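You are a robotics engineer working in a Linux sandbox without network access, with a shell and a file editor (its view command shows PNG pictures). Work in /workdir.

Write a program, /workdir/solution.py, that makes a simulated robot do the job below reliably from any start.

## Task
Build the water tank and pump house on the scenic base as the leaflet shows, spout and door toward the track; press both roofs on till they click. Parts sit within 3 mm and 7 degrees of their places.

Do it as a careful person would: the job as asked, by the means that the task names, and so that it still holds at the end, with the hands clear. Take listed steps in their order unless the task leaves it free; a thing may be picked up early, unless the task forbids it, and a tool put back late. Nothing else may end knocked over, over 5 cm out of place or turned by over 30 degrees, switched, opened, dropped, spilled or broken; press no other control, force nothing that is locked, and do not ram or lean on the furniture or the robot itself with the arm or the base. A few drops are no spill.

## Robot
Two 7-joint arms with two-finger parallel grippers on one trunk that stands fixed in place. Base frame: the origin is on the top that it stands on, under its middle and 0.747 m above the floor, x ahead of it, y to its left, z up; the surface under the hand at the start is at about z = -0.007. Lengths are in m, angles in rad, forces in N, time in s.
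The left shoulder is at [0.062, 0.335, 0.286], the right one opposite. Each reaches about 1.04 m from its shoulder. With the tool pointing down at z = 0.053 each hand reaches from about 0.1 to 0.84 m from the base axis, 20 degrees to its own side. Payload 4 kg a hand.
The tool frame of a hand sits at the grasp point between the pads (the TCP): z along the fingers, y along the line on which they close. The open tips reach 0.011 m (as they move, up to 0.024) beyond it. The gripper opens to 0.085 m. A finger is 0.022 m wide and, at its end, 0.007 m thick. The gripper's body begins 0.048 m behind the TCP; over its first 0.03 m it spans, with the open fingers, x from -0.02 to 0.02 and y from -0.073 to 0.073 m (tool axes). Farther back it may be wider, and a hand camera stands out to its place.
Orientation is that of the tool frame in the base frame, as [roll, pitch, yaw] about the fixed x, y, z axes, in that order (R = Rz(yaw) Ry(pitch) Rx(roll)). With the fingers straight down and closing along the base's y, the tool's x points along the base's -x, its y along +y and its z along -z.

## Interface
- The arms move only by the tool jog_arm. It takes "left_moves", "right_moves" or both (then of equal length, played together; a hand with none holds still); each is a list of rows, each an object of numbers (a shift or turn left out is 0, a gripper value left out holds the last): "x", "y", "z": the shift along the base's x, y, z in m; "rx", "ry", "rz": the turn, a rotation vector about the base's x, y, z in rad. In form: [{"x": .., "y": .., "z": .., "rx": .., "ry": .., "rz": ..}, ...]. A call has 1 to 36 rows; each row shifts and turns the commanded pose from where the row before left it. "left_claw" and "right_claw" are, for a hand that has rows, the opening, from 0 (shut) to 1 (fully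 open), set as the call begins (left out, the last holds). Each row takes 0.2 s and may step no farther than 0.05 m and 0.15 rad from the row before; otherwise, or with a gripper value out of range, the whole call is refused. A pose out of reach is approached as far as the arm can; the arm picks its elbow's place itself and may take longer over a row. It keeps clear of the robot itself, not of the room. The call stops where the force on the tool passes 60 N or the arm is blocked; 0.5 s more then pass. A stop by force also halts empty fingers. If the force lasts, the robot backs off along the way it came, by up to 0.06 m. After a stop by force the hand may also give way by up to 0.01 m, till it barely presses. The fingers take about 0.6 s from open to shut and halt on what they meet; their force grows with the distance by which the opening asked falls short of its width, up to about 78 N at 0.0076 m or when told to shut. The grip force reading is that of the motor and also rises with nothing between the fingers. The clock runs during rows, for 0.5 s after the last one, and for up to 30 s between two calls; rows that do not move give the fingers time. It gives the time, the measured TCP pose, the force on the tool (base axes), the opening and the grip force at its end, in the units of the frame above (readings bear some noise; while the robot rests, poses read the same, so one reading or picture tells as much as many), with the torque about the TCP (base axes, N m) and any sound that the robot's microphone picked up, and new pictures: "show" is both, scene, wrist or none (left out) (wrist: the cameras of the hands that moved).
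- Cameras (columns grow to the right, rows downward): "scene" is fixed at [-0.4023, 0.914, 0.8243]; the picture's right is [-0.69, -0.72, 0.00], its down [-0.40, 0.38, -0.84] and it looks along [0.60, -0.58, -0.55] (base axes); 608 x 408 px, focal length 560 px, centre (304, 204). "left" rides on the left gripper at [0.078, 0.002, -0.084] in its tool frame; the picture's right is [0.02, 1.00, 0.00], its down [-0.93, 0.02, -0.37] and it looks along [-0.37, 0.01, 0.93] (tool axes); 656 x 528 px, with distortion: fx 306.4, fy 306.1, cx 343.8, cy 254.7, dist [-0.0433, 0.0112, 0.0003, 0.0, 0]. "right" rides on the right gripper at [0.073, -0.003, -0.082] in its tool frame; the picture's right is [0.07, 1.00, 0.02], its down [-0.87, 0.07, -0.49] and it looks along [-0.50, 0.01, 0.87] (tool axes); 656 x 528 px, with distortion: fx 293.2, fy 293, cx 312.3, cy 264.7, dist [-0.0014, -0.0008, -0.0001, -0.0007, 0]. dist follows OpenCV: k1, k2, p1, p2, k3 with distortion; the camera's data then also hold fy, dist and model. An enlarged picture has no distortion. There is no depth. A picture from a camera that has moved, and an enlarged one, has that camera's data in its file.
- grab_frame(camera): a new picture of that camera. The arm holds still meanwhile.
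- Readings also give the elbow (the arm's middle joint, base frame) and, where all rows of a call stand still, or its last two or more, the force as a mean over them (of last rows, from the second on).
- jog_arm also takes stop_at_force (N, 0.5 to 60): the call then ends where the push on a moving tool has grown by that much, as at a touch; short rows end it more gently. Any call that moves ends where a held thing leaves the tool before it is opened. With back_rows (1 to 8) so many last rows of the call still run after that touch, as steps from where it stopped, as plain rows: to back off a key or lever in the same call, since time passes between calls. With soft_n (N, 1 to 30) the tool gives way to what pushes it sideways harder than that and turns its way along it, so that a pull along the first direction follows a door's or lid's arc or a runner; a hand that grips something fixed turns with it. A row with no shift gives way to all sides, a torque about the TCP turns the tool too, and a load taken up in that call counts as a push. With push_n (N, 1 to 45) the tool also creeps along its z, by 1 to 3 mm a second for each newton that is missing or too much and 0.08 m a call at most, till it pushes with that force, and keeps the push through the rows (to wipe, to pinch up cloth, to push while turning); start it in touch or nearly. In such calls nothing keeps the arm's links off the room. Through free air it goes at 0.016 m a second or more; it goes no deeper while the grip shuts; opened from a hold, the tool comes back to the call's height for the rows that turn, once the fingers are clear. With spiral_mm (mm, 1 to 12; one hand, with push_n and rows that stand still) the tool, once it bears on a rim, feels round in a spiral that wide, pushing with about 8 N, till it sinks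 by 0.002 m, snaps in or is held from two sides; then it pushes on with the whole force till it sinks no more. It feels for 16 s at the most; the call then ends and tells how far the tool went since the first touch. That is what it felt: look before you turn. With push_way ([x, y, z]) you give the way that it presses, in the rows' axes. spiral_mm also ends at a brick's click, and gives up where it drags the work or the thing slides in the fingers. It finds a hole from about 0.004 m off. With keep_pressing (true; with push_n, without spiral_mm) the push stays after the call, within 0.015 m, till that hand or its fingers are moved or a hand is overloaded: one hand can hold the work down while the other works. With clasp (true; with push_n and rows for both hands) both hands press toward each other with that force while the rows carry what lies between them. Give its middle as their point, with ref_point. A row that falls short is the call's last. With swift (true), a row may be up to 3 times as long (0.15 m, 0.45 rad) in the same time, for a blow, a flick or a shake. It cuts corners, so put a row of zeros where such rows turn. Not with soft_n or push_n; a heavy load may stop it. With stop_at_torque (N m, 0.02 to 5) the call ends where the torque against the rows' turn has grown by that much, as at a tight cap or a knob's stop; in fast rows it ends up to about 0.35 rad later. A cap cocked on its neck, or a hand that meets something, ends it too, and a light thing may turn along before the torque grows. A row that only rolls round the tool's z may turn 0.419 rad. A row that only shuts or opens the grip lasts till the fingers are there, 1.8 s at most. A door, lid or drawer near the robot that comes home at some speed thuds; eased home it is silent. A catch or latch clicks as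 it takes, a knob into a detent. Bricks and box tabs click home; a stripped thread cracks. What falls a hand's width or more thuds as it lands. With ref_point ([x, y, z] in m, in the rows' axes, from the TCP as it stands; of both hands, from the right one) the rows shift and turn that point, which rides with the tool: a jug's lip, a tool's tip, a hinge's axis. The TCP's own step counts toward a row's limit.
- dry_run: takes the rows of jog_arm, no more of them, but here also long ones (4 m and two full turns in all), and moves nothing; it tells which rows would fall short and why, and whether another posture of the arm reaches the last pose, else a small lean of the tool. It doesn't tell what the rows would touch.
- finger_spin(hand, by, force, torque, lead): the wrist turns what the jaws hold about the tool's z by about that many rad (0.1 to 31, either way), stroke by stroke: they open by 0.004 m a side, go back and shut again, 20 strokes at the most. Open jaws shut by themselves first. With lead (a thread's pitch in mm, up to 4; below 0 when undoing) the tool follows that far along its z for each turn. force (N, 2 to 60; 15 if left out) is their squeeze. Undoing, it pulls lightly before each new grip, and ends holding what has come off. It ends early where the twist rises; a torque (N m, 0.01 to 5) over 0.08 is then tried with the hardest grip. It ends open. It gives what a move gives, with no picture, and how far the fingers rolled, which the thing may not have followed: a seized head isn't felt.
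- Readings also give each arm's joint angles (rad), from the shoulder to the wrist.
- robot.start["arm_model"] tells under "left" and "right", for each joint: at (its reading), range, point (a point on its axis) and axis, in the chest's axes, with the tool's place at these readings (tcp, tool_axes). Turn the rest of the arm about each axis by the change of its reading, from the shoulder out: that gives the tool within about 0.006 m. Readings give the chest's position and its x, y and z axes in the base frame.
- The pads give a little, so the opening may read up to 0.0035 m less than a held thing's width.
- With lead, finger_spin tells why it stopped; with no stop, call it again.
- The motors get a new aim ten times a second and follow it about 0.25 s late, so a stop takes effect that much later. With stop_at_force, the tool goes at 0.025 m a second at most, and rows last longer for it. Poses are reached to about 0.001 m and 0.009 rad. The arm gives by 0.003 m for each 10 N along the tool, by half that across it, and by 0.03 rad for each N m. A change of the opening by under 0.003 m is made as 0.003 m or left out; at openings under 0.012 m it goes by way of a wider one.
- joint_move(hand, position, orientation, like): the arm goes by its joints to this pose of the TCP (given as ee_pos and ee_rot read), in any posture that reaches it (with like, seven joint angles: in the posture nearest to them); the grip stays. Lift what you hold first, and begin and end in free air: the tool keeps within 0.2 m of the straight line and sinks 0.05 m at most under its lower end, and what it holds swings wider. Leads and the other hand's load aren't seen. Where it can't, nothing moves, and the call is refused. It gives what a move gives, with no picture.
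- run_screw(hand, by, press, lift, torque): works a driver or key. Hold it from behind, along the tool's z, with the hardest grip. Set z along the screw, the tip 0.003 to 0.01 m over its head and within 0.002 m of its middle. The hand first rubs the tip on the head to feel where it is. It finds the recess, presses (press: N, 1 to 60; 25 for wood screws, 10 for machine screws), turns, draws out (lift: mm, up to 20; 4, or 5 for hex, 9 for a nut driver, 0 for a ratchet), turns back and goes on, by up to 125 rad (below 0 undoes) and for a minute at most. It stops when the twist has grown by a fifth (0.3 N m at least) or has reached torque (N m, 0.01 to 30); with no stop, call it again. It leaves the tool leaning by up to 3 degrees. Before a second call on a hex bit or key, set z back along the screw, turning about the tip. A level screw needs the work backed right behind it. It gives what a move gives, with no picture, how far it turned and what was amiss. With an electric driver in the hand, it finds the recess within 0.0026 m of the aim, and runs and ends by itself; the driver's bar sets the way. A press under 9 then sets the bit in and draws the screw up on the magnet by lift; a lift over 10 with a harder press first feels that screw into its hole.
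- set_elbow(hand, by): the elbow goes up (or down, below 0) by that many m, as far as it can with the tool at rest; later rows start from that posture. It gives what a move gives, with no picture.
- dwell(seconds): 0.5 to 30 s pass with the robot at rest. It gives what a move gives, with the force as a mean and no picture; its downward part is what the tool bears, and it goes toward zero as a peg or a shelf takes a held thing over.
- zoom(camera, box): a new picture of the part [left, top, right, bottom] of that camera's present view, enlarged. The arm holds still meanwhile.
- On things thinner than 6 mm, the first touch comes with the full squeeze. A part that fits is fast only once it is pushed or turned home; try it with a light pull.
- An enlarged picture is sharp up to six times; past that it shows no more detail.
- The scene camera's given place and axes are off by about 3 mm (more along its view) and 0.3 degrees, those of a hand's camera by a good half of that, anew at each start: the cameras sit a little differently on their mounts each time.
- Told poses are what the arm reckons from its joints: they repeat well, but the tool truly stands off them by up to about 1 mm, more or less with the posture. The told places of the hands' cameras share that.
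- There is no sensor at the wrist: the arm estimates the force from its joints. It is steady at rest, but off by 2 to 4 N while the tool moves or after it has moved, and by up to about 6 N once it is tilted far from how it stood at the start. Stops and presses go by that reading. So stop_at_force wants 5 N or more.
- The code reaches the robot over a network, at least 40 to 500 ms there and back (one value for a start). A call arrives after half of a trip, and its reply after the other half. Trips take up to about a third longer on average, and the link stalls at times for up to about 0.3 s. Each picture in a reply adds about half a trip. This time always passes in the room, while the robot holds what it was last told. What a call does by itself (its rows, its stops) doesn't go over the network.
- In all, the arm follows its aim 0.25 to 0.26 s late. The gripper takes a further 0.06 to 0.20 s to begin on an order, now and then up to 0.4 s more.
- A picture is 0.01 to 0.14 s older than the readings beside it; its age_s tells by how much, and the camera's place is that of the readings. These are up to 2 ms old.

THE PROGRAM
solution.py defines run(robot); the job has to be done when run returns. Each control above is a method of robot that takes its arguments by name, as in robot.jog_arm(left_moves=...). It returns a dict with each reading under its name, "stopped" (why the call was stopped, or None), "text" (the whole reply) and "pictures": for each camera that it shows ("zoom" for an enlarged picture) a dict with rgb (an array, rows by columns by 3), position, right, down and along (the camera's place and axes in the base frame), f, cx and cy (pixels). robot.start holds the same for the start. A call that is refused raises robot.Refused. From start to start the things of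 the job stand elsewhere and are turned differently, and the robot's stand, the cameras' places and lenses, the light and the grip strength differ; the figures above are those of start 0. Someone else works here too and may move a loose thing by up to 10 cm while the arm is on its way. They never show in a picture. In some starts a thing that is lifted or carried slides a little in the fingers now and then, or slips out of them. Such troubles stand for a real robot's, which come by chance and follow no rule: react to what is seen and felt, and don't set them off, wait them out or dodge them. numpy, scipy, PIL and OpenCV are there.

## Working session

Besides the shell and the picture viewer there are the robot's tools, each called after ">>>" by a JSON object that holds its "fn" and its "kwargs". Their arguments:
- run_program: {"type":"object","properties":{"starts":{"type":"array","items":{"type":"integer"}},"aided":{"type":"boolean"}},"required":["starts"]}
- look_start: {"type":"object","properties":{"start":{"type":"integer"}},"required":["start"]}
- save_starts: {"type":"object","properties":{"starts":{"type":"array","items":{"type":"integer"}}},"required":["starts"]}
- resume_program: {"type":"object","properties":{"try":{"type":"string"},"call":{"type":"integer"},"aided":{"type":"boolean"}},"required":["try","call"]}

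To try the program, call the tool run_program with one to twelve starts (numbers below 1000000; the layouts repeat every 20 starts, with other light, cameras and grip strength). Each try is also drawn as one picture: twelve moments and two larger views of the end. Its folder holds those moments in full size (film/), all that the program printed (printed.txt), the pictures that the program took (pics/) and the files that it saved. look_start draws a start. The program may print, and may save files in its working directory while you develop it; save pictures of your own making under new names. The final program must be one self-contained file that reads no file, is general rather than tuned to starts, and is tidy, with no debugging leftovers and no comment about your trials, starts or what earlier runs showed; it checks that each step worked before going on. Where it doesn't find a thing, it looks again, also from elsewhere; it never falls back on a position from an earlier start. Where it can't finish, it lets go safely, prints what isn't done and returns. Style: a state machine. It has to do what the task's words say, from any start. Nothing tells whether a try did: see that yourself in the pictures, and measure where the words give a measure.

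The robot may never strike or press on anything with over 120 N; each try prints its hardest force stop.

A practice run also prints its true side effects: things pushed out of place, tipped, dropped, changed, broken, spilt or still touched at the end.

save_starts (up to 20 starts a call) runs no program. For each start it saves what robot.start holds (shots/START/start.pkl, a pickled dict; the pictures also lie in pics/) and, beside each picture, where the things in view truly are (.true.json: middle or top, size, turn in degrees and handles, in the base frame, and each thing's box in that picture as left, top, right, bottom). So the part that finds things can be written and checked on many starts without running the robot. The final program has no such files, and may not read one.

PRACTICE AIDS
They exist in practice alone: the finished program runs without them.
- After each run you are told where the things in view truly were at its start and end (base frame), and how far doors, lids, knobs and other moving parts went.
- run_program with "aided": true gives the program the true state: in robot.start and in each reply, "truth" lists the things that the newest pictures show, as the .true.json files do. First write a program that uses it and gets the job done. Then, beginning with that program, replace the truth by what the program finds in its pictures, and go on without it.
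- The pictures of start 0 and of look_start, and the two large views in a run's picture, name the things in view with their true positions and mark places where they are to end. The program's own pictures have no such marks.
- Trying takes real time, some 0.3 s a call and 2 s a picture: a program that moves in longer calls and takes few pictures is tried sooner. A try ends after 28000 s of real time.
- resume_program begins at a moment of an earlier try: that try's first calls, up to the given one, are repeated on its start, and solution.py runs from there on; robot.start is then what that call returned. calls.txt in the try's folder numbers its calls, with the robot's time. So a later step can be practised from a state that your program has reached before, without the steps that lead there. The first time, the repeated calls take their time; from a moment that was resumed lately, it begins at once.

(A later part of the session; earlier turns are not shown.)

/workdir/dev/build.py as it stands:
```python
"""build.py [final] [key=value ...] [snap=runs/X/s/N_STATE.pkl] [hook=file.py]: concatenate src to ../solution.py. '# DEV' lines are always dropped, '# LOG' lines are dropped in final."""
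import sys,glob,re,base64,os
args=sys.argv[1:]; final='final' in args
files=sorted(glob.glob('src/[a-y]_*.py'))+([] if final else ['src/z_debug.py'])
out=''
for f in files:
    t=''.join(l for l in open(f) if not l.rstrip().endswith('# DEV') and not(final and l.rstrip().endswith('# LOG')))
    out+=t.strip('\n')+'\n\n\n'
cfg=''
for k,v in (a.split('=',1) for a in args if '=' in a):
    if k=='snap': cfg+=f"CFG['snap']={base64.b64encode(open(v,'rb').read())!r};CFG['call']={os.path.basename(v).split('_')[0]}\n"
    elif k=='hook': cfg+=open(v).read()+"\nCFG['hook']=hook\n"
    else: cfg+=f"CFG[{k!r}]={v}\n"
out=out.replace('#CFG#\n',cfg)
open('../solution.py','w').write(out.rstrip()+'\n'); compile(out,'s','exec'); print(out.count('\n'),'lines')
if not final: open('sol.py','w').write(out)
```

```bash
cd /workdir/dev; python build.py verbose=1 limit=6000 >/dev/null; (for s in 12 15 17; do timeout 170 python mock.py $s 2>&1 | tail -3; done > /tmp/m0.txt &) ; for s in 10 13 18; do timeout 170 python mock.py $s 2>&1 | tail -3; done; cat /tmp/m0.txt
```

```text
13 135s 16 1x pipe casing | l c0.0 w18+12 z36 o0 t0 | miss 0.0 | short -1.0 | check q0.80 [0. 0. 0.] 0.0; 1x timber frame | l c0.3 w52+12 z38 o0 t0 | miss 0.0 | short -1.0 | check q0.80 [0. 0. 0.] 0.0; 1x timber frame | l c0.1 w52+12 z38 o0 t0 | miss 0.0 | short -1.0 | check q0.80 [0. 0. 0.] 0.0; 1x tank platform | l c0.2 w58+12 z1 o0 t0 | miss 0.0 | short -1.0 | check q0.80 [0. 0. 0.] 0.0; 1x water tank | l c0.2 w52+12 z29 o0 t0 | miss 0.0 | short -1.0 | check q0.80 [0. 0. 0.] 131.6; 1x water tank | check q0.80 [0. 0. 0.] 0.0; 1x round roof | l c0.0 w14+12 z19 o0 t0 | miss 0.0 | short -1.0 | press 15.0 -26.0 | press 25.0 -51.0 | check q0.80 [0. 0. 0.] 0.0; 1x ladder | l c1.2 w13+12 z85 o5 t0 | miss 0.0 | short -1.0 | check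 q0.80 [0. 0. 0.] 0.0; 1x door wall | r c0.3 w4+12 z24 o0 t0 | miss 0.0 | short -1.0 | check q0.80 [0. 0. 0.] 0.0; 1x two-window wall | r c1.7 w4+12 z24 o2 t15 | miss 0.0 | short -1.0 | check q0.80 [0. 0. 0.] 0.0; 1x end wall | r c6.7 w4+12 z24 o2 t15 ASIDE | r c2.2 w4+12 z24 o0 t0 | miss 0.0 | short -1.0 | check q0.80 [0. 0. 0.] 0.0; 1x end wall | r c7.6 w4+12 z24 o2 t15 | miss 0.0 | short -1.0 | check q0.80 [0. 0. 0.] 0.0; 1x gabled roof | r c0.0 w17+12 z17 o0 t0 | miss 0.0 | short -1.0 | press 15.0 -26.0 | press 25.0 -51.0 | check q0.80 [0. 0. 0.] 0.0; 1x chimney | r c0.0 w13+12 z11 o0 t0 | miss 0.0 | short -1.0 | check q0.80 [0. 0. 0.] 0.0; OK ['r c6.7 w4+12 z24 o2 t15 ASIDE', 'r c7.6 w4+12 z24 o2 t15']
18 37s 16 1x survey: there is no clear way; 1x pipe casing | l c1.4 w18+12 z36 o2 t15 | miss 0.0 | short -1.0 | check q0.80 [0. 0. 0.] 0.0; 1x timber frame | l c3.4 w52+12 z39 o3 t30 | miss 0.0 | short -1.0 | check q0.80 [0. 0. 0.] 0.0; 1x timber frame | l c3.3 w52+12 z39 o3 t30 | miss 0.0 | short -1.0 | check q0.80 [0. 0. 0.] 0.0; 1x tank platform | l c0.1 w58+12 z2 o0 t0 | miss 0.0 | short -1.0 | check q0.80 [0. 0. 0.] 0.0; 1x water tank | l c0.1 w52+12 z29 o0 t0 | miss 0.0 | short -1.0 | check q0.80 [0. 0. 0.] 0.0; 1x round roof | l c0.0 w14+12 z20 o0 t0 | miss 0.0 | short -1.0 | press 15.0 -26.0 | press 25.0 -51.0 | check q0.80 [0. 0. 0.] 0.0; 1x ladder | l c1.1 w13+12 z85 o5 t0 | miss 0.0 | short -1.0 | check q0.80 [0. 0. 0.] 0.0; 1x door wall | r c0.2 w4+12 z24 o0 t0 | miss 0.0 | short -1.0 | check q0.80 [0. 0. 0.] 0.0; 1x two-window wall | r c0.2 w4+12 z24 o0 t0 | miss 0.0 | short -1.0 | check q0.80 [0. 0. 0.] 0.0; 2x end wall | r c1.0 w4+12 z24 o0 t0 | miss 0.0 | short -1.0 | check q0.80 [0. 0. 0.] 0.0; 1x gabled roof | r c0.1 w17+12 z18 o0 t0 | miss 0.0 | short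 -1.0 | press 15.0 -26.0 | press 25.0 -51.0 | check q0.80 [0. 0. 0.] 0.0; 1x chimney | r c0.0 w13+12 z11 o0 t0 | miss 0.0 | short -1.0 | check q0.80 [0. 0. 0.] 0.0; OK []
12 148s 16 1x pipe casing | l c0.0 w18+12 z36 o0 t0 | miss 0.0 | short -1.0 | check q0.80 [0. 0. 0.] 0.0; 1x timber frame | l c0.3 w52+12 z38 o0 t0 | miss 0.0 | short -1.0 | check q0.80 [0. 0. 0.] 0.0; 1x timber frame | l c0.2 w52+12 z38 o0 t0 | miss 0.0 | short -1.0 | check q0.80 [0. 0. 0.] 0.0; 1x tank platform | l c0.1 w58+12 z1 o0 t0 | miss 0.0 | short -1.0 | check q0.80 [0. 0. 0.] 0.0; 1x water tank | l c0.1 w52+12 z29 o0 t0 | miss 0.0 | short -1.0 | check q0.80 [0. 0. 0.] 0.0; 1x round roof | l c0.1 w14+12 z19 o0 t0 | miss 0.0 | short -1.0 | press 15.0 -26.0 | press 25.0 -51.0 | check q0.80 [0. 0. 0.] 0.0; 1x ladder | l c1.1 w13+12 z85 o5 t0 | miss 0.0 | short -1.0 | check q0.80 [0. 0. 0.] 0.0; 1x door wall | r c1.6 w4+12 z24 o2 t15 | miss 0.0 | short -1.0 | check q0.80 [0. 0. 0.] 0.0; 1x two-window wall | r c3.6 w4+12 z25 o4 t30 | miss 0.0 | short -1.0 | check q0.80 [0. 0. 0.] 0.0; 2x end wall | r c7.6 w4+12 z25 o4 t30 ASIDE | r c1.6 w4+12 z24 o0 t0 | miss 0.0 | short -1.0 | check q0.80 [0. 0. 0.] 0.0; 1x gabled roof | r c0.0 w17+12 z17 o0 t0 | miss 0.0 | short -1.0 | press 15.0 -26.0 | press 25.0 -51.0 | check q0.80 [0. 0. 0.] 0.0; 1x chimney | r c1.3 w13+12 z11 o2 t15 | miss 0.0 | short -1.0 | check q0.80 [0. 0. 0.] 0.0; OK ['r c7.6 w4+12 z25 o4 t30 ASIDE', 'r c7.6 w4+12 z25 o4 t30 ASIDE']
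```

```bash
cd /workdir/dev; cat src/c_vision.py src/d_search.py
```

```text
from src.b_kit import *  # DEV


# ---------------------------------------------------------------------------------------------
# Pictures, and fitting a body to the edges in them
# ---------------------------------------------------------------------------------------------

@dataclass(eq=False)
class View:
    """An undistorted picture and its camera's pose.

    Nothing is looked for behind the bodies in `screens`, nor on the rims and fittings of the `slabs`.
    """
    rgb: np.ndarray
    pose: np.ndarray
    focal: float
    centre: np.ndarray
    screens: list = field(default_factory=list)
    slabs: list = field(default_factory=list)

    @property
    def eye(self):
        return self.pose[:3, 3]

    def tones(self):
        """The picture in the terms of PAINTS."""
        logs = np.log(cv2.GaussianBlur(self.rgb.astype(np.float32), (0, 0), 0.6) + 6)
        return cv2.transform(logs, np.array([[1, -1, 0], [0, -1, 1], [1 / 3, 1 / 3, 1 / 3]]))

    def commonness(self):
        """For each pixel, the share of the picture that has about its colour."""
        cells = (cv2.GaussianBlur(self.tones, (0, 0), 1) - [-1, -1.6, 1.5]) / [0.03, 0.04, 0.15]
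        cells = tuple(np.clip(cells, 0, 63).astype(int).transpose(2, 0, 1))
        counts = np.bincount(np.ravel_multi_index(cells, (64,) * 3).ravel(), minlength=64 ** 3)
        shares = ndimage.uniform_filter(counts.reshape((64,) * 3) / counts.sum(), 3) * 27
        return shares[cells].astype(np.float32)

    def uncovered(self):
        def hull(body, solid):
            pixels = self.project(body.outward(solid.corners))
            return cv2.convexHull(np.clip(pixels, -30000, 30000).astype(np.int32))

        mask = np.ones(self.rgb.shape[:2], np.float32)
        for body in self.screens + self.slabs:
            for solid in body.shape.solids:
                if body in self.screens or solid.radius < 50 * MM:
                    cv2.fillConvexPoly(mask, hull(body, solid), 0)
        for body in self.slabs:
            cv2.polylines(mask, [hull(body, body.shape.solids[0])], True, 0, 18)
        return mask

    def project(self, points):
        local = (points - self.eye) @ self.pose[:3, :3]
        return self.centre + self.focal * local[..., :2] / np.maximum(local[..., 2:], 1e-3)

    def rays(self, pixels):
        flat = (pixels - self.centre) / self.focal
        return np.concatenate([flat, np.ones_like(flat[..., :1])], -1) @ self.pose[:3, :3].T

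    def on_level(self, pixels, height):
        rays = self.rays(pixels)
        return self.eye + rays * (height - self.eye[2]) / np.minimum(rays[..., 2:], -0.02)

    def contains(self, pixels, border=3):
        size = np.array(self.rgb.shape[1::-1])
        return ((pixels >= border) & (pixels < size - border)).all(-1)

    def pixel_size(self, point):
        return max((point - self.eye) @ self.pose[:3, 2], 0.02) / self.focal

    def sees(self, points, others=()):
        pixels = self.project(points)
        seen = self.contains(pixels)
        seen[seen] = self.uncovered[tuple(pixels[seen].round().astype(int).T[::-1])] > 0
        for body in others:
            seen[seen] = ~body.hides(self.eye, points[seen])
        return seen


def outline(body, eye):
    """The edge samples that may show from the eye, and which of them have a face turned away."""
    shape = body.shape
    sight = body.inward(eye) - shape.edge_point
    left, right = (sight * shape.edge_left).sum(1) > 0, (sight * shape.edge_right).sum(1) > 0
    index = np.flatnonzero((left != right) | (shape.edge_sharp & left))
    return index, (left != right)[index]


def sample(image, pixels):
    flat = pixels.reshape(len(pixels), -1, 2).astype(np.float32)
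    values = cv2.remap(image, flat, None, cv2.INTER_LINEAR, borderMode=cv2.BORDER_REPLICATE)
    return values.reshape(pixels.shape[:-1] + image.shape[2:])


class Trace:
    """The picture's edges that lie across a body's edges, within `reach` to either side."""
    STEPS = 9

    def __init__(self, body, view, others, reach):
        index, rim = outline(body, view.eye)
        seen = view.sees(body.outward(body.shape.edge_point[index]), (body, *others))
        self.view, self.rim = view, rim[seen]
        self.points = body.shape.edge_point[index[seen]]
        if len(self.points):
            self._search(body, body.shape.edge_way[index[seen]], reach)

    def _search(self, body, ways, reach):
        view, world = self.view, body.outward(self.points)
        self.pixels = view.project(world)
        self.pixel_size = view.pixel_size(world.mean(0))
        along = view.project(body.outward(self.points + ways * MM)) - self.pixels
        self.share = np.minimum(norm(along) * self.pixel_size / MM, 1) * np.where(self.rim, 1, 0.5)
        along = unit(along)
        self.across = along[:, ::-1] * [1, -1]
        step = max(reach / self.pixel_size / self.STEPS, 0.5)
        self.reach = step * self.STEPS
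        image = cv2.GaussianBlur(view.rgb.astype(np.float32), (0, 0), max(0.8 * step, 0.7))
        offsets = np.arange(-self.STEPS - 2, self.STEPS + 3) * step
        taps = np.arange(-2, 3) * max(step, 0.3 * MM / self.pixel_size)
        strip = sample(image, self.pixels[:, None, None] + offsets[:, None, None] * self.across[:, None, None]
                       + taps[:, None] * along[:, None, None])
        profile = strip.mean(2)
        change = norm(profile[:, 2:] - profile[:, :-2])
        skew = norm(strip[:, 1:-1, -1] - strip[:, 1:-1, 0]) * step / taps[-1]
        before, here, after = change[:, :-2], change[:, 1:-1], change[:, 2:]
        contrast = (here - 1.5 * skew[:, 1:-1]) / (norm(profile[:, 2:-2]) + 40) / min(step, 1.5)
        peak = (here > before) & (here >= after) & (contrast > 0)
        self.strength = peak * contrast ** 2 / (contrast ** 2 + 0.035 ** 2)
        bend = np.minimum(before - 2 * here + after, -1e-6)
        self.found = offsets[2:-2] + step * np.clip((before - after) / (2 * bend), -0.5, 0.5)

    def match(self, body, slack):
        """For each sample: its place, how many pixels off its best edge lies, and the trust in that."""
        world = body.outward(self.points)
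        moved = ((self.view.project(world) - self.pixels) * self.across).sum(1)
        miss = self.found - moved[:, None]
        trust = self.strength * np.exp(-0.5 * (miss / (slack * self.reach)) ** 2)
        best = np.arange(len(world)), trust.argmax(1)
        return world, miss[best], trust[best]

    def pull(self, world):
        """Pixels across each edge for a metre's shift along each axis."""
        view = self.view
        local = (world - view.eye) @ view.pose[:3, :3]
        inward = -(self.across * local[:, :2]).sum(1) / local[:, 2]
        return np.c_[self.across, inward] @ view.pose[:3, :3].T * (view.focal / local[:, 2:])

    def weights(self, trust):
        blur = max(1.0, 0.15 * self.reach, 0.12 * MM / self.pixel_size)
        return trust * self.share / (3 * blur ** 2)


@dataclass
class Leeway:
    """How far a body may shift along and turn about some axes, and grow, from where it is expected."""
    shift: tuple
    turn: tuple = 0.0
    growth: float = 0.0
    axes: np.ndarray = field(default_factory=lambda: np.eye(3))

    @property
    def sizes(self):
        return np.maximum(np.r_[np.ones(3) * self.shift * MM, np.ones(3) * self.turn, self.growth], 1e-6)

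    def apply(self, shape, placings, offsets):
        """Moves placings (poses that include the scale) about the shape's middle."""
        turns = Rotation.from_rotvec(offsets[:, 3:6] @ self.axes.T).as_matrix()
        moved = placings.copy()
        moved[:, :3, :3] = turns @ placings[:, :3, :3] * (1 + offsets[:, 6, None, None])
        moved[:, :3, 3] += (placings - moved)[:, :3, :3] @ shape.middle + offsets[:, :3] @ self.axes.T
        return moved

    def moved(self, body, offset):
        return Body.placed(body.shape, self.apply(body.shape, body.placing[None], offset[None])[0])


def fit(expected, offset, leeway, views, others, reach):
    """Improves the offset that moves a body onto its edges.  Also gives the share of them that was found."""
    stiffness, body = 1 / leeway.sizes ** 2, leeway.moved(expected, offset)
    for level in np.geomspace(reach, 0.5 * MM, 2 + int(2 * np.log(reach / (0.5 * MM)))):
        traces = [trace for view in views if len((trace := Trace(body, view, others, level)).points)]
        for slack in (0.7, 0.5, 0.35, 0.25, 0.25):
            normal, right = np.diag(stiffness), -stiffness * offset
            for trace in traces:
                world, miss, trust = trace.match(body, slack)
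                pull, lever = trace.pull(world), world - body.middle
                slope = np.c_[pull @ leeway.axes, np.cross(lever, pull) @ leeway.axes, (lever * pull).sum(1)]
                weighed = slope.T * trace.weights(trust)
                normal, right = normal + weighed @ slope, right + weighed @ miss
            offset = offset + np.linalg.solve(normal, right)
            body = leeway.moved(expected, offset)
    samples = sum(trace.share.sum() for trace in traces)
    return offset, sum(trace.share @ trace.match(body, 0.4)[2] for trace in traces) / max(samples, 10)
from src.c_vision import *  # DEV


# ---------------------------------------------------------------------------------------------
# Finding a body: many trial poses are judged by outline and paint, and the best are improved
# ---------------------------------------------------------------------------------------------

RANDOM = np.random.default_rng(0)
SIDES = unit(np.array([cell for cell in grid(*[range(-4, 5)] * 3) if 3.6 < norm(cell) < 4.6]))
PROBES = 96


def draw(weights, count):
    """Indices in a random order, each about as often as its weight says."""
    marks = (np.arange(count) + 0.5) / count * np.sum(weights)
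    return RANDOM.permutation(np.searchsorted(np.cumsum(weights), marks))


@functools.cache
def paints_of(shape):
    return sorted({solid.paint for solid in shape.solids} - {None})


@functools.cache
def probes(shape, side):
    """Points that show from one of SIDES: on edges, and on paint (weight > 0) or just beside it (< 0).

    The last result is how much that side tells: little, if the shape is seen edge-on.
    """
    eye = shape.middle + SIDES[side] * max(0.2, 3 * shape.radius)
    index, rim = outline(Body(shape, np.eye(4)), eye)
    length = shape.edge_length[index] * norm(np.cross(shape.edge_way[index], SIDES[side]))
    edges = index[draw(length * np.where(rim, 1, 0.4), 5 * PROBES)]
    edges = edges[~shape.hides(eye, shape.edge_point[edges])]
    facing = np.maximum((shape.skin_normal * unit(eye - shape.skin_point)).sum(1) - 0.1, 1e-9)
    skin = draw(facing * shape.skin_paint.astype(bool), 10 * PROBES)
    skin = skin[np.argsort(hidden := shape.hides(eye, shape.skin_point[skin]))[:max(1, (~hidden).sum())]]
    paint = np.searchsorted(paints_of(shape), shape.skin_paint[skin].astype(str))
    on = draw(np.bincount(paint)[paint] ** -0.5, PROBES * 2 // 3)
    across = unit(np.cross(shape.edge_way[edges], SIDES[side])) * max(1.2 * MM, shape.radius / 22)
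    beside = RANDOM.permutation(np.r_[shape.edge_point[edges] + across, shape.edge_point[edges] - across])
    beside = np.resize(beside[~shape.hides(eye, 2 * beside - eye)], (PROBES // 3, 3))
    nearest = (unit(beside - eye) @ unit(shape.skin_point[skin] - eye).T).argmax(1)
    order = np.argsort(np.r_[np.arange(len(on)), 2 * np.arange(len(beside)) + 1.5])
    edges = np.resize(edges, PROBES)
    points = np.stack([shape.edge_point[edges], shape.edge_point[edges] + MM * shape.edge_way[edges],
                       np.r_[shape.skin_point[skin[on]], beside][order]])
    return (points.astype(np.float32), np.r_[paint[on], paint[nearest]][order],
            np.r_[np.full(len(on), 1.5), np.full(len(beside), -1.5)][order], np.clip(8 * facing.mean(), 0.35, 1))


class Evidence:
    """A picture's edge directions and its likeness to a shape's paints, in cells of the size `grain`."""

    def __init__(self, shape, view, place, grain):
        self.shape, self.view = shape, view
        pixel = view.pixel_size(place)
        full = np.array(view.rgb.shape[1::-1])
        self.size = np.maximum(np.round(full * min(1, pixel / grain)), 8).astype(int)
        zoom = self.size / full
        lens = np.r_[np.c_[np.diag(view.focal * zoom), (view.centre + 0.5) * zoom + 1], [Z]]
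        self.camera = lens @ inverse(view.pose)[:3]
        tones, commonness, uncovered = (cv2.resize(image, self.size, interpolation=cv2.INTER_AREA)
                                        for image in (view.tones, view.commonness, view.uncovered))
        smooth = cv2.GaussianBlur(tones * np.float32([2, 2, 1]), (0, 0), 0.7)
        right, down = (cv2.Sobel(smooth, -1, *order, scale=1 / 8) for order in ((1, 0), (0, 1)))
        power = (right ** 2 + down ** 2).sum(2) + 0.04 ** 2
        layers = [uncovered, (right ** 2 - down ** 2).sum(2) / power, 2 * (right * down).sum(2) / power]
        rare = 1 / (1 + (commonness * np.float32(full.prod() * pixel ** 2 / (0.6 * shape.area))) ** 2)
        for paint in paints_of(shape):
            mean, spread = np.float32(PAINTS[paint])
            layers.append(rare / (1 + ((((tones - mean) / spread) ** 2).sum(2) / 4) ** 2))
        self.layers = np.pad(np.array(layers), ((0, 0), (1, 1), (1, 1))).reshape(len(layers), -1)

    def judge(self, placings, count):
        """For each placing, the summed agreement of its probes with the picture, and how many it shows."""
        total, shown = np.zeros((2, len(placings)))
        middles = placings[:, :3] @ np.r_[self.shape.middle, 1]
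        border = self.shape.radius / self.view.pixel_size(middles.mean(0))
        near = np.flatnonzero(self.view.contains(self.view.project(middles), -0.7 * border))
        if not len(near):
            return total, shown
        toward = np.einsum("ni,nij->nj", self.view.eye - middles[near], placings[near, :3, :3])
        sides, which = np.unique((toward @ SIDES.T).argmax(1), return_inverse=True)
        points, paints, weights, telling = map(np.array, zip(*[probes(self.shape, side) for side in sides]))
        cameras = (self.camera @ placings[near]).astype(np.float32)
        points = points[:, :, :count].reshape(len(sides), -1, 3).transpose(0, 2, 1)[which]
        x, y, depth = (cameras[..., :3] @ points + cameras[..., 3:]).reshape(-1, 3, 3, count).transpose(1, 2, 0, 3)
        x, y = np.array([x, y]) / np.maximum(depth, 0.01)
        edge, skin = (np.clip(y[::2], 0, self.size[1] + 1).astype(np.int32) * (self.size[0] + 2)
                      + np.clip(x[::2], 0, self.size[0] + 1).astype(np.int32))
        dx, dy = x[1] - x[0], y[1] - y[0]
        uncovered, even, odd = self.layers[:3]
        along = (even[edge] * (dy * dy - dx * dx) - odd[edge] * 2 * dx * dy) / (dx * dx + dy * dy + 1e-9)
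        alike = self.layers[3 + paints[which, :count], skin] * weights[which, :count]
        total[near] = telling[which] * (np.maximum(along, 0) * uncovered[edge] + alike * uncovered[skin]).sum(1)
        shown[near] = telling[which] * (uncovered[edge] + uncovered[skin]).sum(1)
        return total, shown


def judge(evidence, placings, count=PROBES):
    """How well each placing agrees with the pictures, and how far they show enough of it to tell.

    Pictures from the same eye together count as one.
    """
    totals, showns = np.swapaxes([each.judge(placings, count) for each in evidence], 0, 1)
    eyes = [each.view.eye for each in evidence]
    shares = showns / ((cdist(eyes, eyes) < 2 * MM) @ showns + 1e-9)
    total, shown = (shares * totals).sum(0), (shares * showns).sum(0)
    enough = np.minimum(shown / (0.7 * count * np.sqrt(len(evidence))), 1)
    return enough * total / (shown + 0.1 * count), enough


@dataclass
class Sighting:
    body: Body
    quality: float


def search(kind, guesses, leeway, views, others=(), blanks=()):
    """The best few sightings that can be reached from guessed placings within a leeway.

    What already showed in `blanks`, views of the same ground without the thing, does not count.
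    Nor, for a slender thing, do lines that run on beyond its ends.
    """
    shape, sizes = kind.shape, leeway.sizes
    levers = np.r_[1, 1, 1, [0.6 * shape.radius] * 4]
    place = (guesses[:, :3] @ np.r_[shape.middle, 1]).mean(0)
    fine = max(shape.radius / 100, 0.3 * MM)
    coarse = np.clip((sizes * levers).max() / 2, fine, shape.radius / 20)
    offsets = np.zeros((len(guesses), 7))
    unmoved = [(guesses[0], offsets[0])] * (len(guesses) == 1)
    beyonds = [pose_of(end * shape.middle) for end in (-2.1, 2.1) if kind.slender and len(guesses) >= 100]
    if len(guesses) < 100:
        guesses = np.repeat(guesses, 1500 // len(guesses), 0)
        offsets = RANDOM.normal(size=(len(guesses), 7)) * RANDOM.uniform(0, 1.3, (len(guesses), 1)) * sizes

    def mimicry(placings, count=PROBES):
        rivals = [judge(evidence, placings @ beyond, count)[0] for beyond in beyonds]
        rivals += [judge(background, placings, count)[0]] if blanks else []
        return 0.8 * (np.max([np.full(len(placings), 0.15), *rivals], 0) - 0.15)

    def merit(starts, steps, count):
        placings = leeway.apply(shape, starts, steps)
        agreement = judge(evidence, placings, count)[0] - mimicry(placings, count)
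        return agreement - 0.004 * ((steps / sizes) ** 2).sum(1)

    for grain, climbers, count in zip(np.geomspace(coarse, fine, 4), (160, 50, 20, 10), (32, 48, 96, 96)):
        look = kind.sketch if kind.sketch and grain > 1.2 * fine else shape
        evidence, background = ([Evidence(look, view, place, grain) for view in each] for each in (views, blanks))
        if len(guesses) > 4000:
            kept = np.argsort(-merit(guesses, offsets, 12))[:4000]
            guesses, offsets = guesses[kept], offsets[kept]
        merits = merit(guesses, offsets, count)
        kept = distinct(kind, leeway.apply(shape, guesses, offsets), merits, 2 * grain, others)[:climbers]
        guesses, offsets, merits = guesses[kept], offsets[kept], merits[kept]
        tries = 800 // climbers
        for stride in (2, 1.4, 1, 0.7) * bool(len(kept)):
            steps = RANDOM.normal(size=(len(kept), tries, 7)) * RANDOM.integers(2, size=(len(kept), tries, 7))
            steps = offsets[:, None] + steps * np.minimum(stride * grain / levers, sizes / 2)
            tried = merit(np.repeat(guesses, tries, 0), steps.reshape(-1, 7), count).reshape(-1, tries)
            better = np.flatnonzero(tried.max(1) > merits)
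            offsets[better], merits[better] = steps[better, tried[better].argmax(1)], tried[better].max(1)
    finalists = distinct(kind, leeway.apply(shape, guesses, offsets), merits, 2 * coarse, others)[:3]
    sightings = []
    for guess, offset in [*zip(guesses[finalists], offsets[finalists]), *unmoved]:
        expected = Body.placed(shape, guess)
        offset, support = fit(expected, offset, leeway, views, others, 4 * fine)
        body = leeway.moved(expected, offset)
        (likeness,), (enough,) = judge(evidence, body.placing[None])
        agreement = (enough * support + likeness) / 2 - mimicry(body.placing[None])[0]
        likeliness = 0.02 * body.pose[2, 2] - 0.004 * ((offset / sizes) ** 2).sum()
        sightings.append(Sighting(body, agreement + likeliness))
    return sorted(sightings, key=lambda sighting: -sighting.quality)


def distinct(kind, placings, merits, apart, others):
    """Indices of the placings by falling merit, without near twins and without those inside other bodies.

    A placing ranks lower, the more better ones there are at about its place.
    """
    order = np.argsort(-merits)[:1500]
    shape, placings = kind.shape, placings[order]
    middles = placings[:, :3] @ np.r_[shape.middle, 1]
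    heading = kind.turns * np.arctan2(placings[:, 1, 0], placings[:, 0, 0])
    turn = np.c_[placings[:, :3, 2], np.c_[np.cos(heading), np.sin(heading)] * (kind.turns < 8) / kind.turns]
    first = np.sort(np.unique(np.round(np.c_[middles, turn * shape.radius / 2] / apart), True, axis=0)[1])
    core = np.c_[shape.skin_point[::len(shape.skin_point) // 12][:12], np.ones(12)]
    for other in others:
        near = first[norm(middles[first] - other.middle) < other.radius]
        if len(near) and other.radius < 0.1:
            points = (placings[near, :3] @ core.T).transpose(0, 2, 1).reshape(-1, 3)
            first = np.setdiff1d(first, near[(other.gap(points) < 1.5 * MM).reshape(-1, 12).mean(1) > 0.45])
    crowd = np.tril(cdist(middles[first], middles[first]) < 0.6 * shape.radius).sum(1)
    return order[first][np.argsort(0.05 * np.log(crowd) - merits[order[first]])]


def resting_guesses(kind, scale, places, views, upright=True, count=30000):
    """Placings that rest on some of the places, the more often the more of the kind's paint shows there."""
    shape = kind.shape
    hull = Solid(shape.corners / MM)
    sides = hull.triangles[:, 1:] - hull.triangles[:, :1]
    rests = np.array([swing(-Z if upright else normal, -Z)[:3, :3] for normal in hull.normals])
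    rest = draw(norm(np.cross(sides[:, 0], sides[:, 1])), len(places))
    middles = places - np.outer((rests[:, 2] @ (shape.corners - shape.middle).T).min(1)[rest] * scale, Z)
    logs, seen = np.zeros((2, len(places)))
    for view in views:
        evidence = Evidence(shape, view, middles.mean(0), np.sqrt(shape.area) / 60)
        alike = (evidence.layers[3:].max(0) * norm(evidence.layers[1:3].T)).reshape(evidence.size[::-1] + 2)
        shown = view.sees(middles)
        x, y, depth = evidence.camera @ np.c_[middles, np.ones(len(places))][shown].T
        logs[shown] += np.log(cv2.GaussianBlur(alike, (0, 0), 8)[np.int32(y / depth), np.int32(x / depth)] + 1e-3)
        seen += shown
    chosen = draw(np.exp(2 * logs / np.maximum(seen, 1)) * (seen > 0) + 1e-9, count)
    headings = Rotation.from_rotvec(np.outer(RANDOM.uniform(0, 2 * np.pi, count), Z)).as_matrix()
    placings = np.tile(np.eye(4), (count, 1, 1))
    placings[:, :3, :3] = headings @ rests[rest[chosen]] * scale
    placings[:, :3, 3] = middles[chosen] - placings[:, :3, :3] @ shape.middle
    return placings


def lookalikes(body):
    """Placings of a body turned about its middle by right angles, which are easily taken for each other."""
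    turns = np.array([pose_of(turn=turn) for turn in Rotation.create_group("O").as_matrix()])
    about = pose_of(body.shape.middle)
    return body.placing @ about @ turns @ inverse(about)


def turned_to_mark(mark, body, views, loyalty=0.04):
    """A sighting of the body in that one of its otherwise equal poses in which its mark shows best."""
    if not mark:
        return Sighting(body, 1.0)
    bulk = [replace(body, shape=mark.bulk)] if mark.bulk else []
    evidence = [Evidence(mark.shape, replace(view, screens=view.screens + bulk), body.middle, 0.3 * MM)
                for view in views]
    placings = body.placing @ np.array(mark.turns)
    merits = judge(evidence, placings)[0]
    best = np.argmax(merits + 0.15 * placings[:, 2, 2] + loyalty * (np.arange(len(merits)) == 0))
    return Sighting(Body.placed(body.shape, placings[best]), merits[best])
```

```bash
cd /workdir/dev; cat src/e_arm.py; cat mock.py; tail -5 /tmp/mock/log10.txt
```

```text
from src.d_search import *  # DEV


# ---------------------------------------------------------------------------------------------
# An arm with its hand and camera
# ---------------------------------------------------------------------------------------------

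DOWN = pose_of(turn=np.diag([-1.0, 1.0, -1.0]))
SHOULDER = np.array([0.06, 0.33, 0.2858])
UPPER_ARM, FOREARM, HAND = 0.4208, 0.3144, 0.3095
FULL_OPENING = 85 * MM
STANDOFF = 45 * MM
MEETING_PLACE = np.array([0.36, 0.0, 0.26])


def fingertip(opening):
    """How far the tips reach beyond the tool's point; the fingers swing on a parallel linkage."""
    return np.sqrt(0.05715 ** 2 - (opening / 2 - 0.0049) ** 2) - 0.0322


def pad_solid(opening_mm, side, layer, paint=None):
    """A layer of a finger's pad, which has rounded corners at its tip."""
    tip, arc = fingertip(opening_mm * MM) / MM, np.linspace(0, np.pi / 2, 5)
    border = [(11, tip - 37.5), *zip(6 + 5 * np.cos(arc), tip - 5 + 5 * np.sin(arc))]
    return Solid([(i * x, side * (opening_mm / 2 + y), z) for x, z in border for y in layer for i in (-1, 1)],
                 paint)


@functools.cache
def hand_shape(opening_mm, with_wrist, fine):
    tip, face = fingertip(opening_mm * MM) / MM, opening_mm / 2
    solids = [box(40, 76, (-95, -48))]
    if with_wrist:
        solids += [lathe([(20, -48), (40, -85), (47, -150), (47, -360)], sides=12),
                   box((-58, 100), 42, (-125, -79)), box((0, 80), 92, (-178, -143))]
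    back = [(7.5, face + y, tip - z) for y, z in ((6, 4), (10, 5), (13.5, 13), (15, 38), (6, 38))]
    knuckle = [(13.5, face + y, tip - z) for y, z in ((1.5, 38), (16, 35), (30, 37), (30, 50), (1.5, 50))]
    links = [(19.5, face + 1.5, tip - 44), (19.5, face + 8, tip - 38), (19.5, 6, -60),
             (13.5, face + 30, tip - 40), (15, 62 + face / 4, -55), (19.5, 62, -95)]
    for side in (-1, 1):
        solids += [pad_solid(opening_mm, side, (0, 7))]
        solids += [Solid([(i * x, side * y, z) for x, y, z in corners for i in (-1, 1)])
                   for corners in (back, knuckle, links)]
    return Shape(solids, 2 * MM, 6 * MM) if fine else Shape(solids, 30 * MM, 20 * MM)


def hand_at(pose, opening, with_wrist=True, fine=False):
    return Body(hand_shape(round(opening / MM), with_wrist, fine), pose)


def backed(tool, by=STANDOFF):
    return tool @ pose_of(-by * Z)


class Setback(Exception):
    """Something did not go as planned."""


class Arm:
    def __init__(self, robot, name):
        self.robot, self.name = robot, name
        self.side = 1 if name == "left" else -1
        self.shoulder = SHOULDER * [1, self.side, 1]
        self.rest()
        self.lens = robot.grab_frame(camera=name)["pictures"][name]
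        self.mount = inverse(self.pose) @ self.camera_pose(self.lens)
        self.mount_error = np.zeros(3)
        self.heard_click = False
        self.misses = []

    @property
    def pose(self):
        turn = Rotation.from_euler("xyz", self.reply[self.name + "_ee_rot"]).as_matrix()
        return pose_of(self.reply[self.name + "_ee_pos"], turn)

    @property
    def opening(self):
        return self.reply[self.name + "_width"]

    @property
    def force(self):
        return np.array(self.reply[self.name + "_force"])

    @property
    def joints(self):
        return np.array(self.reply[self.name + "_joint angles"])

    @property
    def eye(self):
        return (self.pose @ self.mount)[:3, 3]

    @property
    def hand(self):
        return hand_at(self.pose, self.opening, fine=True)

    def signed(self, joints):
        return np.multiply(joints, [-self.side, 1, self.side, 1, self.side, 1, self.side])

    def posture(self, pose, spare=0.0):
        """Joint angles for a tool pose with the elbow up, or None if it is too near a joint's limit."""
        wrist = carry(pose, -HAND * Z) - self.shoulder
        if not 0.251 + 0.1 * spare < norm(wrist) < 0.715 or wrist[0] < 0:
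            return None
        elbow = np.arccos((wrist @ wrist - UPPER_ARM ** 2 - FOREARM ** 2) / (2 * UPPER_ARM * FOREARM))
        heading = np.arctan2(wrist[1], wrist[0])
        lean = (np.arctan2(norm(wrist[:2]), wrist[2])
                - np.arctan2(FOREARM * np.sin(elbow), UPPER_ARM + FOREARM * np.cos(elbow)))
        rest = spin(Y, -lean - elbow) @ spin(Z, -heading) @ pose @ spin(Z, np.pi)
        roll, bend = np.arctan2(rest[1, 2], rest[0, 2]), np.arccos(np.clip(rest[2, 2], -1, 1))
        if abs(roll) > 2.0:
            roll, bend = roll - np.sign(roll) * np.pi, -bend
        rest = spin(Y, -bend) @ spin(Z, -roll) @ rest
        twist = np.arctan2(rest[1, 0], rest[0, 0])
        if abs(bend) > 1.95 - spare or abs(twist) > 2.85 - spare or abs(roll) > 2.0 - spare or lean < -0.4:
            return None
        return self.signed([heading, lean, 0, elbow, roll, bend, twist])

    def pose_at(self, joints):
        pose = pose_of(self.shoulder)
        lengths = (0, UPPER_ARM, 0, FOREARM, 0, HAND, 0)
        for angle, axis, length in zip(self.signed(joints), itertools.cycle((Z, Y)), lengths):
            pose = pose @ spin(axis, angle) @ pose_of(length * Z)
        return pose @ spin(Z, np.pi)

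    def swing_to(self, pose, joints=None, halvings=2):
        """Goes to a pose by the joints, by way of the middle posture if the whole swing is refused."""
        joints = self.posture(pose) if joints is None else joints
        angles = Rotation.from_matrix(pose[:3, :3]).as_euler("xyz")
        try:
            self.reply = self.robot.joint_move(hand=self.name, position=pose[:3, 3].tolist(),
                                               orientation=angles.tolist(), like=joints.tolist())
        except self.robot.Refused as refusal:
            if not halvings:
                raise Setback(str(refusal)) from refusal
            middle = (self.joints + joints) / 2
            self.swing_to(self.pose_at(middle), middle, halvings - 1)
            self.swing_to(pose, joints, halvings - 1)
        if norm(self.pose[:3, 3] - pose[:3, 3]) > 10 * MM:
            raise Setback(self.reply["stopped"] or "the arm fell short")

    def jog(self, steps, **options):
        rows = [dict(zip(("x", "y", "z", "rx", "ry", "rz"), map(float, step))) for step in steps]
        self.reply = self.robot.jog_arm(**{self.name + "_moves": rows}, **options)
        self.heard_click |= any(sound in str(self.reply.get("heard")) for sound in ("click", "snap"))
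        return not self.reply["stopped"]

    def line_to(self, pose, pace=25 * MM, **options):
        """Goes straight to a pose, by `pace` a row.  Tells whether nothing stopped the arm."""
        way = np.r_[pose[:3, 3] - self.pose[:3, 3], turn_between(self.pose, pose)]
        count = int(np.clip(np.ceil(max(norm(way[:3]) / pace, norm(way[3:]) / 0.12)), 1, 36))
        return self.jog([way / count] * count, **options)

    def open_to(self, opening):
        self.jog([np.zeros(6)], **{self.name + "_claw": float(np.clip(opening / FULL_OPENING, 0, 1))})

    def rest(self):
        self.reply = self.robot.dwell(seconds=0.5)

    @staticmethod
    def camera_pose(picture):
        axes = np.column_stack([picture["right"], picture["down"], picture["along"]])
        return pose_of(picture["position"], Rotation.from_matrix(axes).as_matrix())

    def viewpoint(self, target, bearing, elevation, distance, aside):
        """The tool pose with the camera at a bearing from the target, which shows `aside` rad off its axis."""
        sight = self.mount[:3, :3] @ [0, -np.sin(aside), np.cos(aside)]
        tilt = np.arctan2(sight[2], -sight[0]) - elevation
        turn = spin(Z, bearing + np.pi) @ spin(Y, -tilt) @ DOWN
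        return shifted(turn, target - carry(turn, self.mount[:3, 3] + distance * sight))

    def calibrate(self):
        """Measures how far the camera sits off its told place, by where it sees the finger pads."""
        self.open_to(60 * MM)
        self.rest()
        pads = Kind("pads", [pad_solid(self.opening / MM, side, layer, paint) for side in (-1, 1)
                             for layer, paint in (((0.07, 1.65), "black"), ((1.65, 6.68), "slate"))])
        view = replace(self.look(carry(self.pose, pads.shape.corners), 4 * MM), screens=[])
        sighting = search(pads, self.pose[None], Leeway(2.5), [view])[0]
        log("pads", pads, [sighting], [view], self.pose)  # LOG
        self.mount_error = self.mount_error - carry(inverse(self.pose), sighting.body.pose[:3, 3])

    def look(self, points, margin=10 * MM):
        """An enlarged picture of the points and a margin round them."""
        lens = self.lens
        whole = View(lens["rgb"], self.pose @ self.mount, lens["f"], np.array([lens["cx"], lens["cy"]]))
        size, pixels = np.array(whole.rgb.shape[1::-1]), whole.project(points)
        rim = margin / whole.pixel_size(points.mean(0))
        low, high = np.clip(pixels.min(0) - rim, 0, size), np.clip(pixels.max(0) + rim, 0, size)
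        half = size * np.clip(((high - low) / size).max(), 1 / 6, 1) / 2
        middle = np.clip((low + high) / 2, half, size - half)
        window = np.round(np.r_[middle - half, middle + half]).astype(int).tolist()
        picture = self.robot.zoom(camera=self.name, box=window)["pictures"]["zoom"]
        pose = shifted(self.camera_pose(picture), self.pose[:3, :3] @ self.mount_error)
        return View(picture["rgb"], pose, picture["f"], np.array([picture["cx"], picture["cy"]]) - 0.5,
                    [hand_at(self.pose, self.opening, with_wrist=False)])
"""Logic test: fake vision and a robot that goes where it is told."""
import sys,pickle,json,glob,os,numpy as np
import sol; from sol import *
SC=json.load(open('scales.json'))
def truth_bodies(st):
    T={}
    for f in glob.glob(f'/workdir/shots/{st}/pics/*.true.json'):
        for t in json.load(open(f))['things']: T[t['name'],tuple(t['centre'])]=t
    out=[]
    for t in T.values():
        k=ALLK[TN.get(t['name'],t['name'])];s=1 if k is LEAFLET else SC[st];P=spin(Z,np.radians(t['yaw']))
        P[:3,3]=t['centre']-P[:3,:3]@(k.shape.corners.min(0)+k.shape.corners.max(0))/2*s;out.append((k,Body(k.shape,P,s)))
    return out
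class R:
    class Refused(Exception):pass
    def __init__(s,st): s.start=pickle.load(open(f'/workdir/shots/{st}/start.pkl','rb')); s.s={k:v for k,v in s.start.items() if k not in('pictures','arm_model')}
    def dwell(s,seconds): return dict(s.s)
    def grab_frame(s,camera): return {'pictures':s.start['pictures']}
    def zoom(s,camera,box):
        a=s.b.arms[camera=='right'];C=a.pose@a.mount
        return {'pictures':{'zoom':dict(s.start['pictures'][camera],position=C[:3,3],right=C[:3,0],down=C[:3,1],along=C[:3,2])}}
    def joint_move(s,hand,position,orientation,like): s.s.update({hand+'_ee_pos':position,hand+'_ee_rot':orientation,hand+'_joint angles':like});return dict(s.s)
    def jog_arm(s,**k):
        h='left' if 'left_moves' in k else 'right';a=s.b.arms[h=='right'];P=a.pose
        for r in k[h+'_moves']: P=pose_of(P[:3,3]+[r['x'],r['y'],r['z']],pose_of(turn=[r['rx'],r['ry'],r['rz']])[:3,:3]@P[:3,:3])
        s.s[h+'_ee_pos']=P[:3,3];s.s[h+'_ee_rot']=Rotation.from_matrix(P[:3,:3]).as_euler('xyz')
        if a.posture(P) is not None: s.s[h+'_joint angles']=a.posture(P)
        else:
            j=next((j for j in(a.posture(P@spin(Z,q)) for q in(.7,-.7)) if j is not None),None)
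            if j is None: print('jog to no posture',P[:3,3]*1e3)
            else: s.s[h+'_joint angles']=j
        if h+'_claw' in k:
            w=k[h+'_claw']*.085;fr=sys._getframe(4)
            if fr.f_code.co_name=='grasp' and w<fr.f_locals['grip'].width: w=fr.f_locals['grip'].width
            s.s[h+'_width']=w
        return dict(s.s,text='',**({'heard':'snap'} if k.get('stop_at_force',0)>15 else {}))
def mock(st,alter=None):
    tb=truth_bodies(st);r=R(st);b=r.b=Build(Spy(r))
    if alter: alter(tb)
    def seek(self,thing,*a):
        for e in tb:
            if e[0] is thing.kind: tb.remove(e);return Sighting(e[1],.8)
        return Sighting(None,0)
    Scene.seek=Scene.seek_on_base=seek;Scene.seek_leaflet=lambda s,v:seek(s,s.leaflet);Scene.examine=lambda self,p,body,v:Sighting(body,.8)
    B=next(b for k,b in tb if k is BASE);n,e=B.pose[:3,1],B.pose[:3,0];sol.find_walls=lambda v:((n,n@B.middle+.335),(e,e@B.middle+.575))
    sol.search=lambda kind,g,*a,**k:[Sighting(Body.placed(kind.shape,g[0]),.8)]
    b.run()
if __name__=='__main__':
    os.makedirs('/tmp/mock/m',exist_ok=True);os.makedirs('/tmp/mock/s',exist_ok=True);os.chdir('/tmp/mock');G.f=open('log.txt','w')
    import io,contextlib,collections
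    for st in map(int,sys.argv[1:]):
        t=time.time();o=io.StringIO();G.f=open(f'log{st}.txt','w')
        with contextlib.redirect_stdout(o):
            try: mock(st)
            except KeyboardInterrupt: print('STOP')
        print(st,'%.0fs'%(time.time()-t),len(truth_bodies(st)),'; '.join(f'{n}x {l}'.replace('1x The water tank and the pump house are built.','OK') for l,n in collections.Counter(o.getvalue().splitlines()).items()),[l[4:-1] for l in open(f'log{st}.txt') if l[:7] in('  # l c','  # r c') and float(l[7:].split()[0])>5],flush=True)
    470 joi r   -> [ 266.5 -342.5  171.3] F[0. 0. 0.] w85.0 g0   
    473 joi r   -> [ 256.9 -295.9  171.3] F[0. 0. 0.] w85.0 g0   
  m146 sight house parts board g1 p139+3 q=0.80 moved [0. 0. 0.] [0. 0. 0.] 
  m147 sight chimney g1 p139+3 q=0.80 moved [0. 0. 0.] [0. 0. 0.] 
PLAN call 476 t=0 real=137 end wall
```

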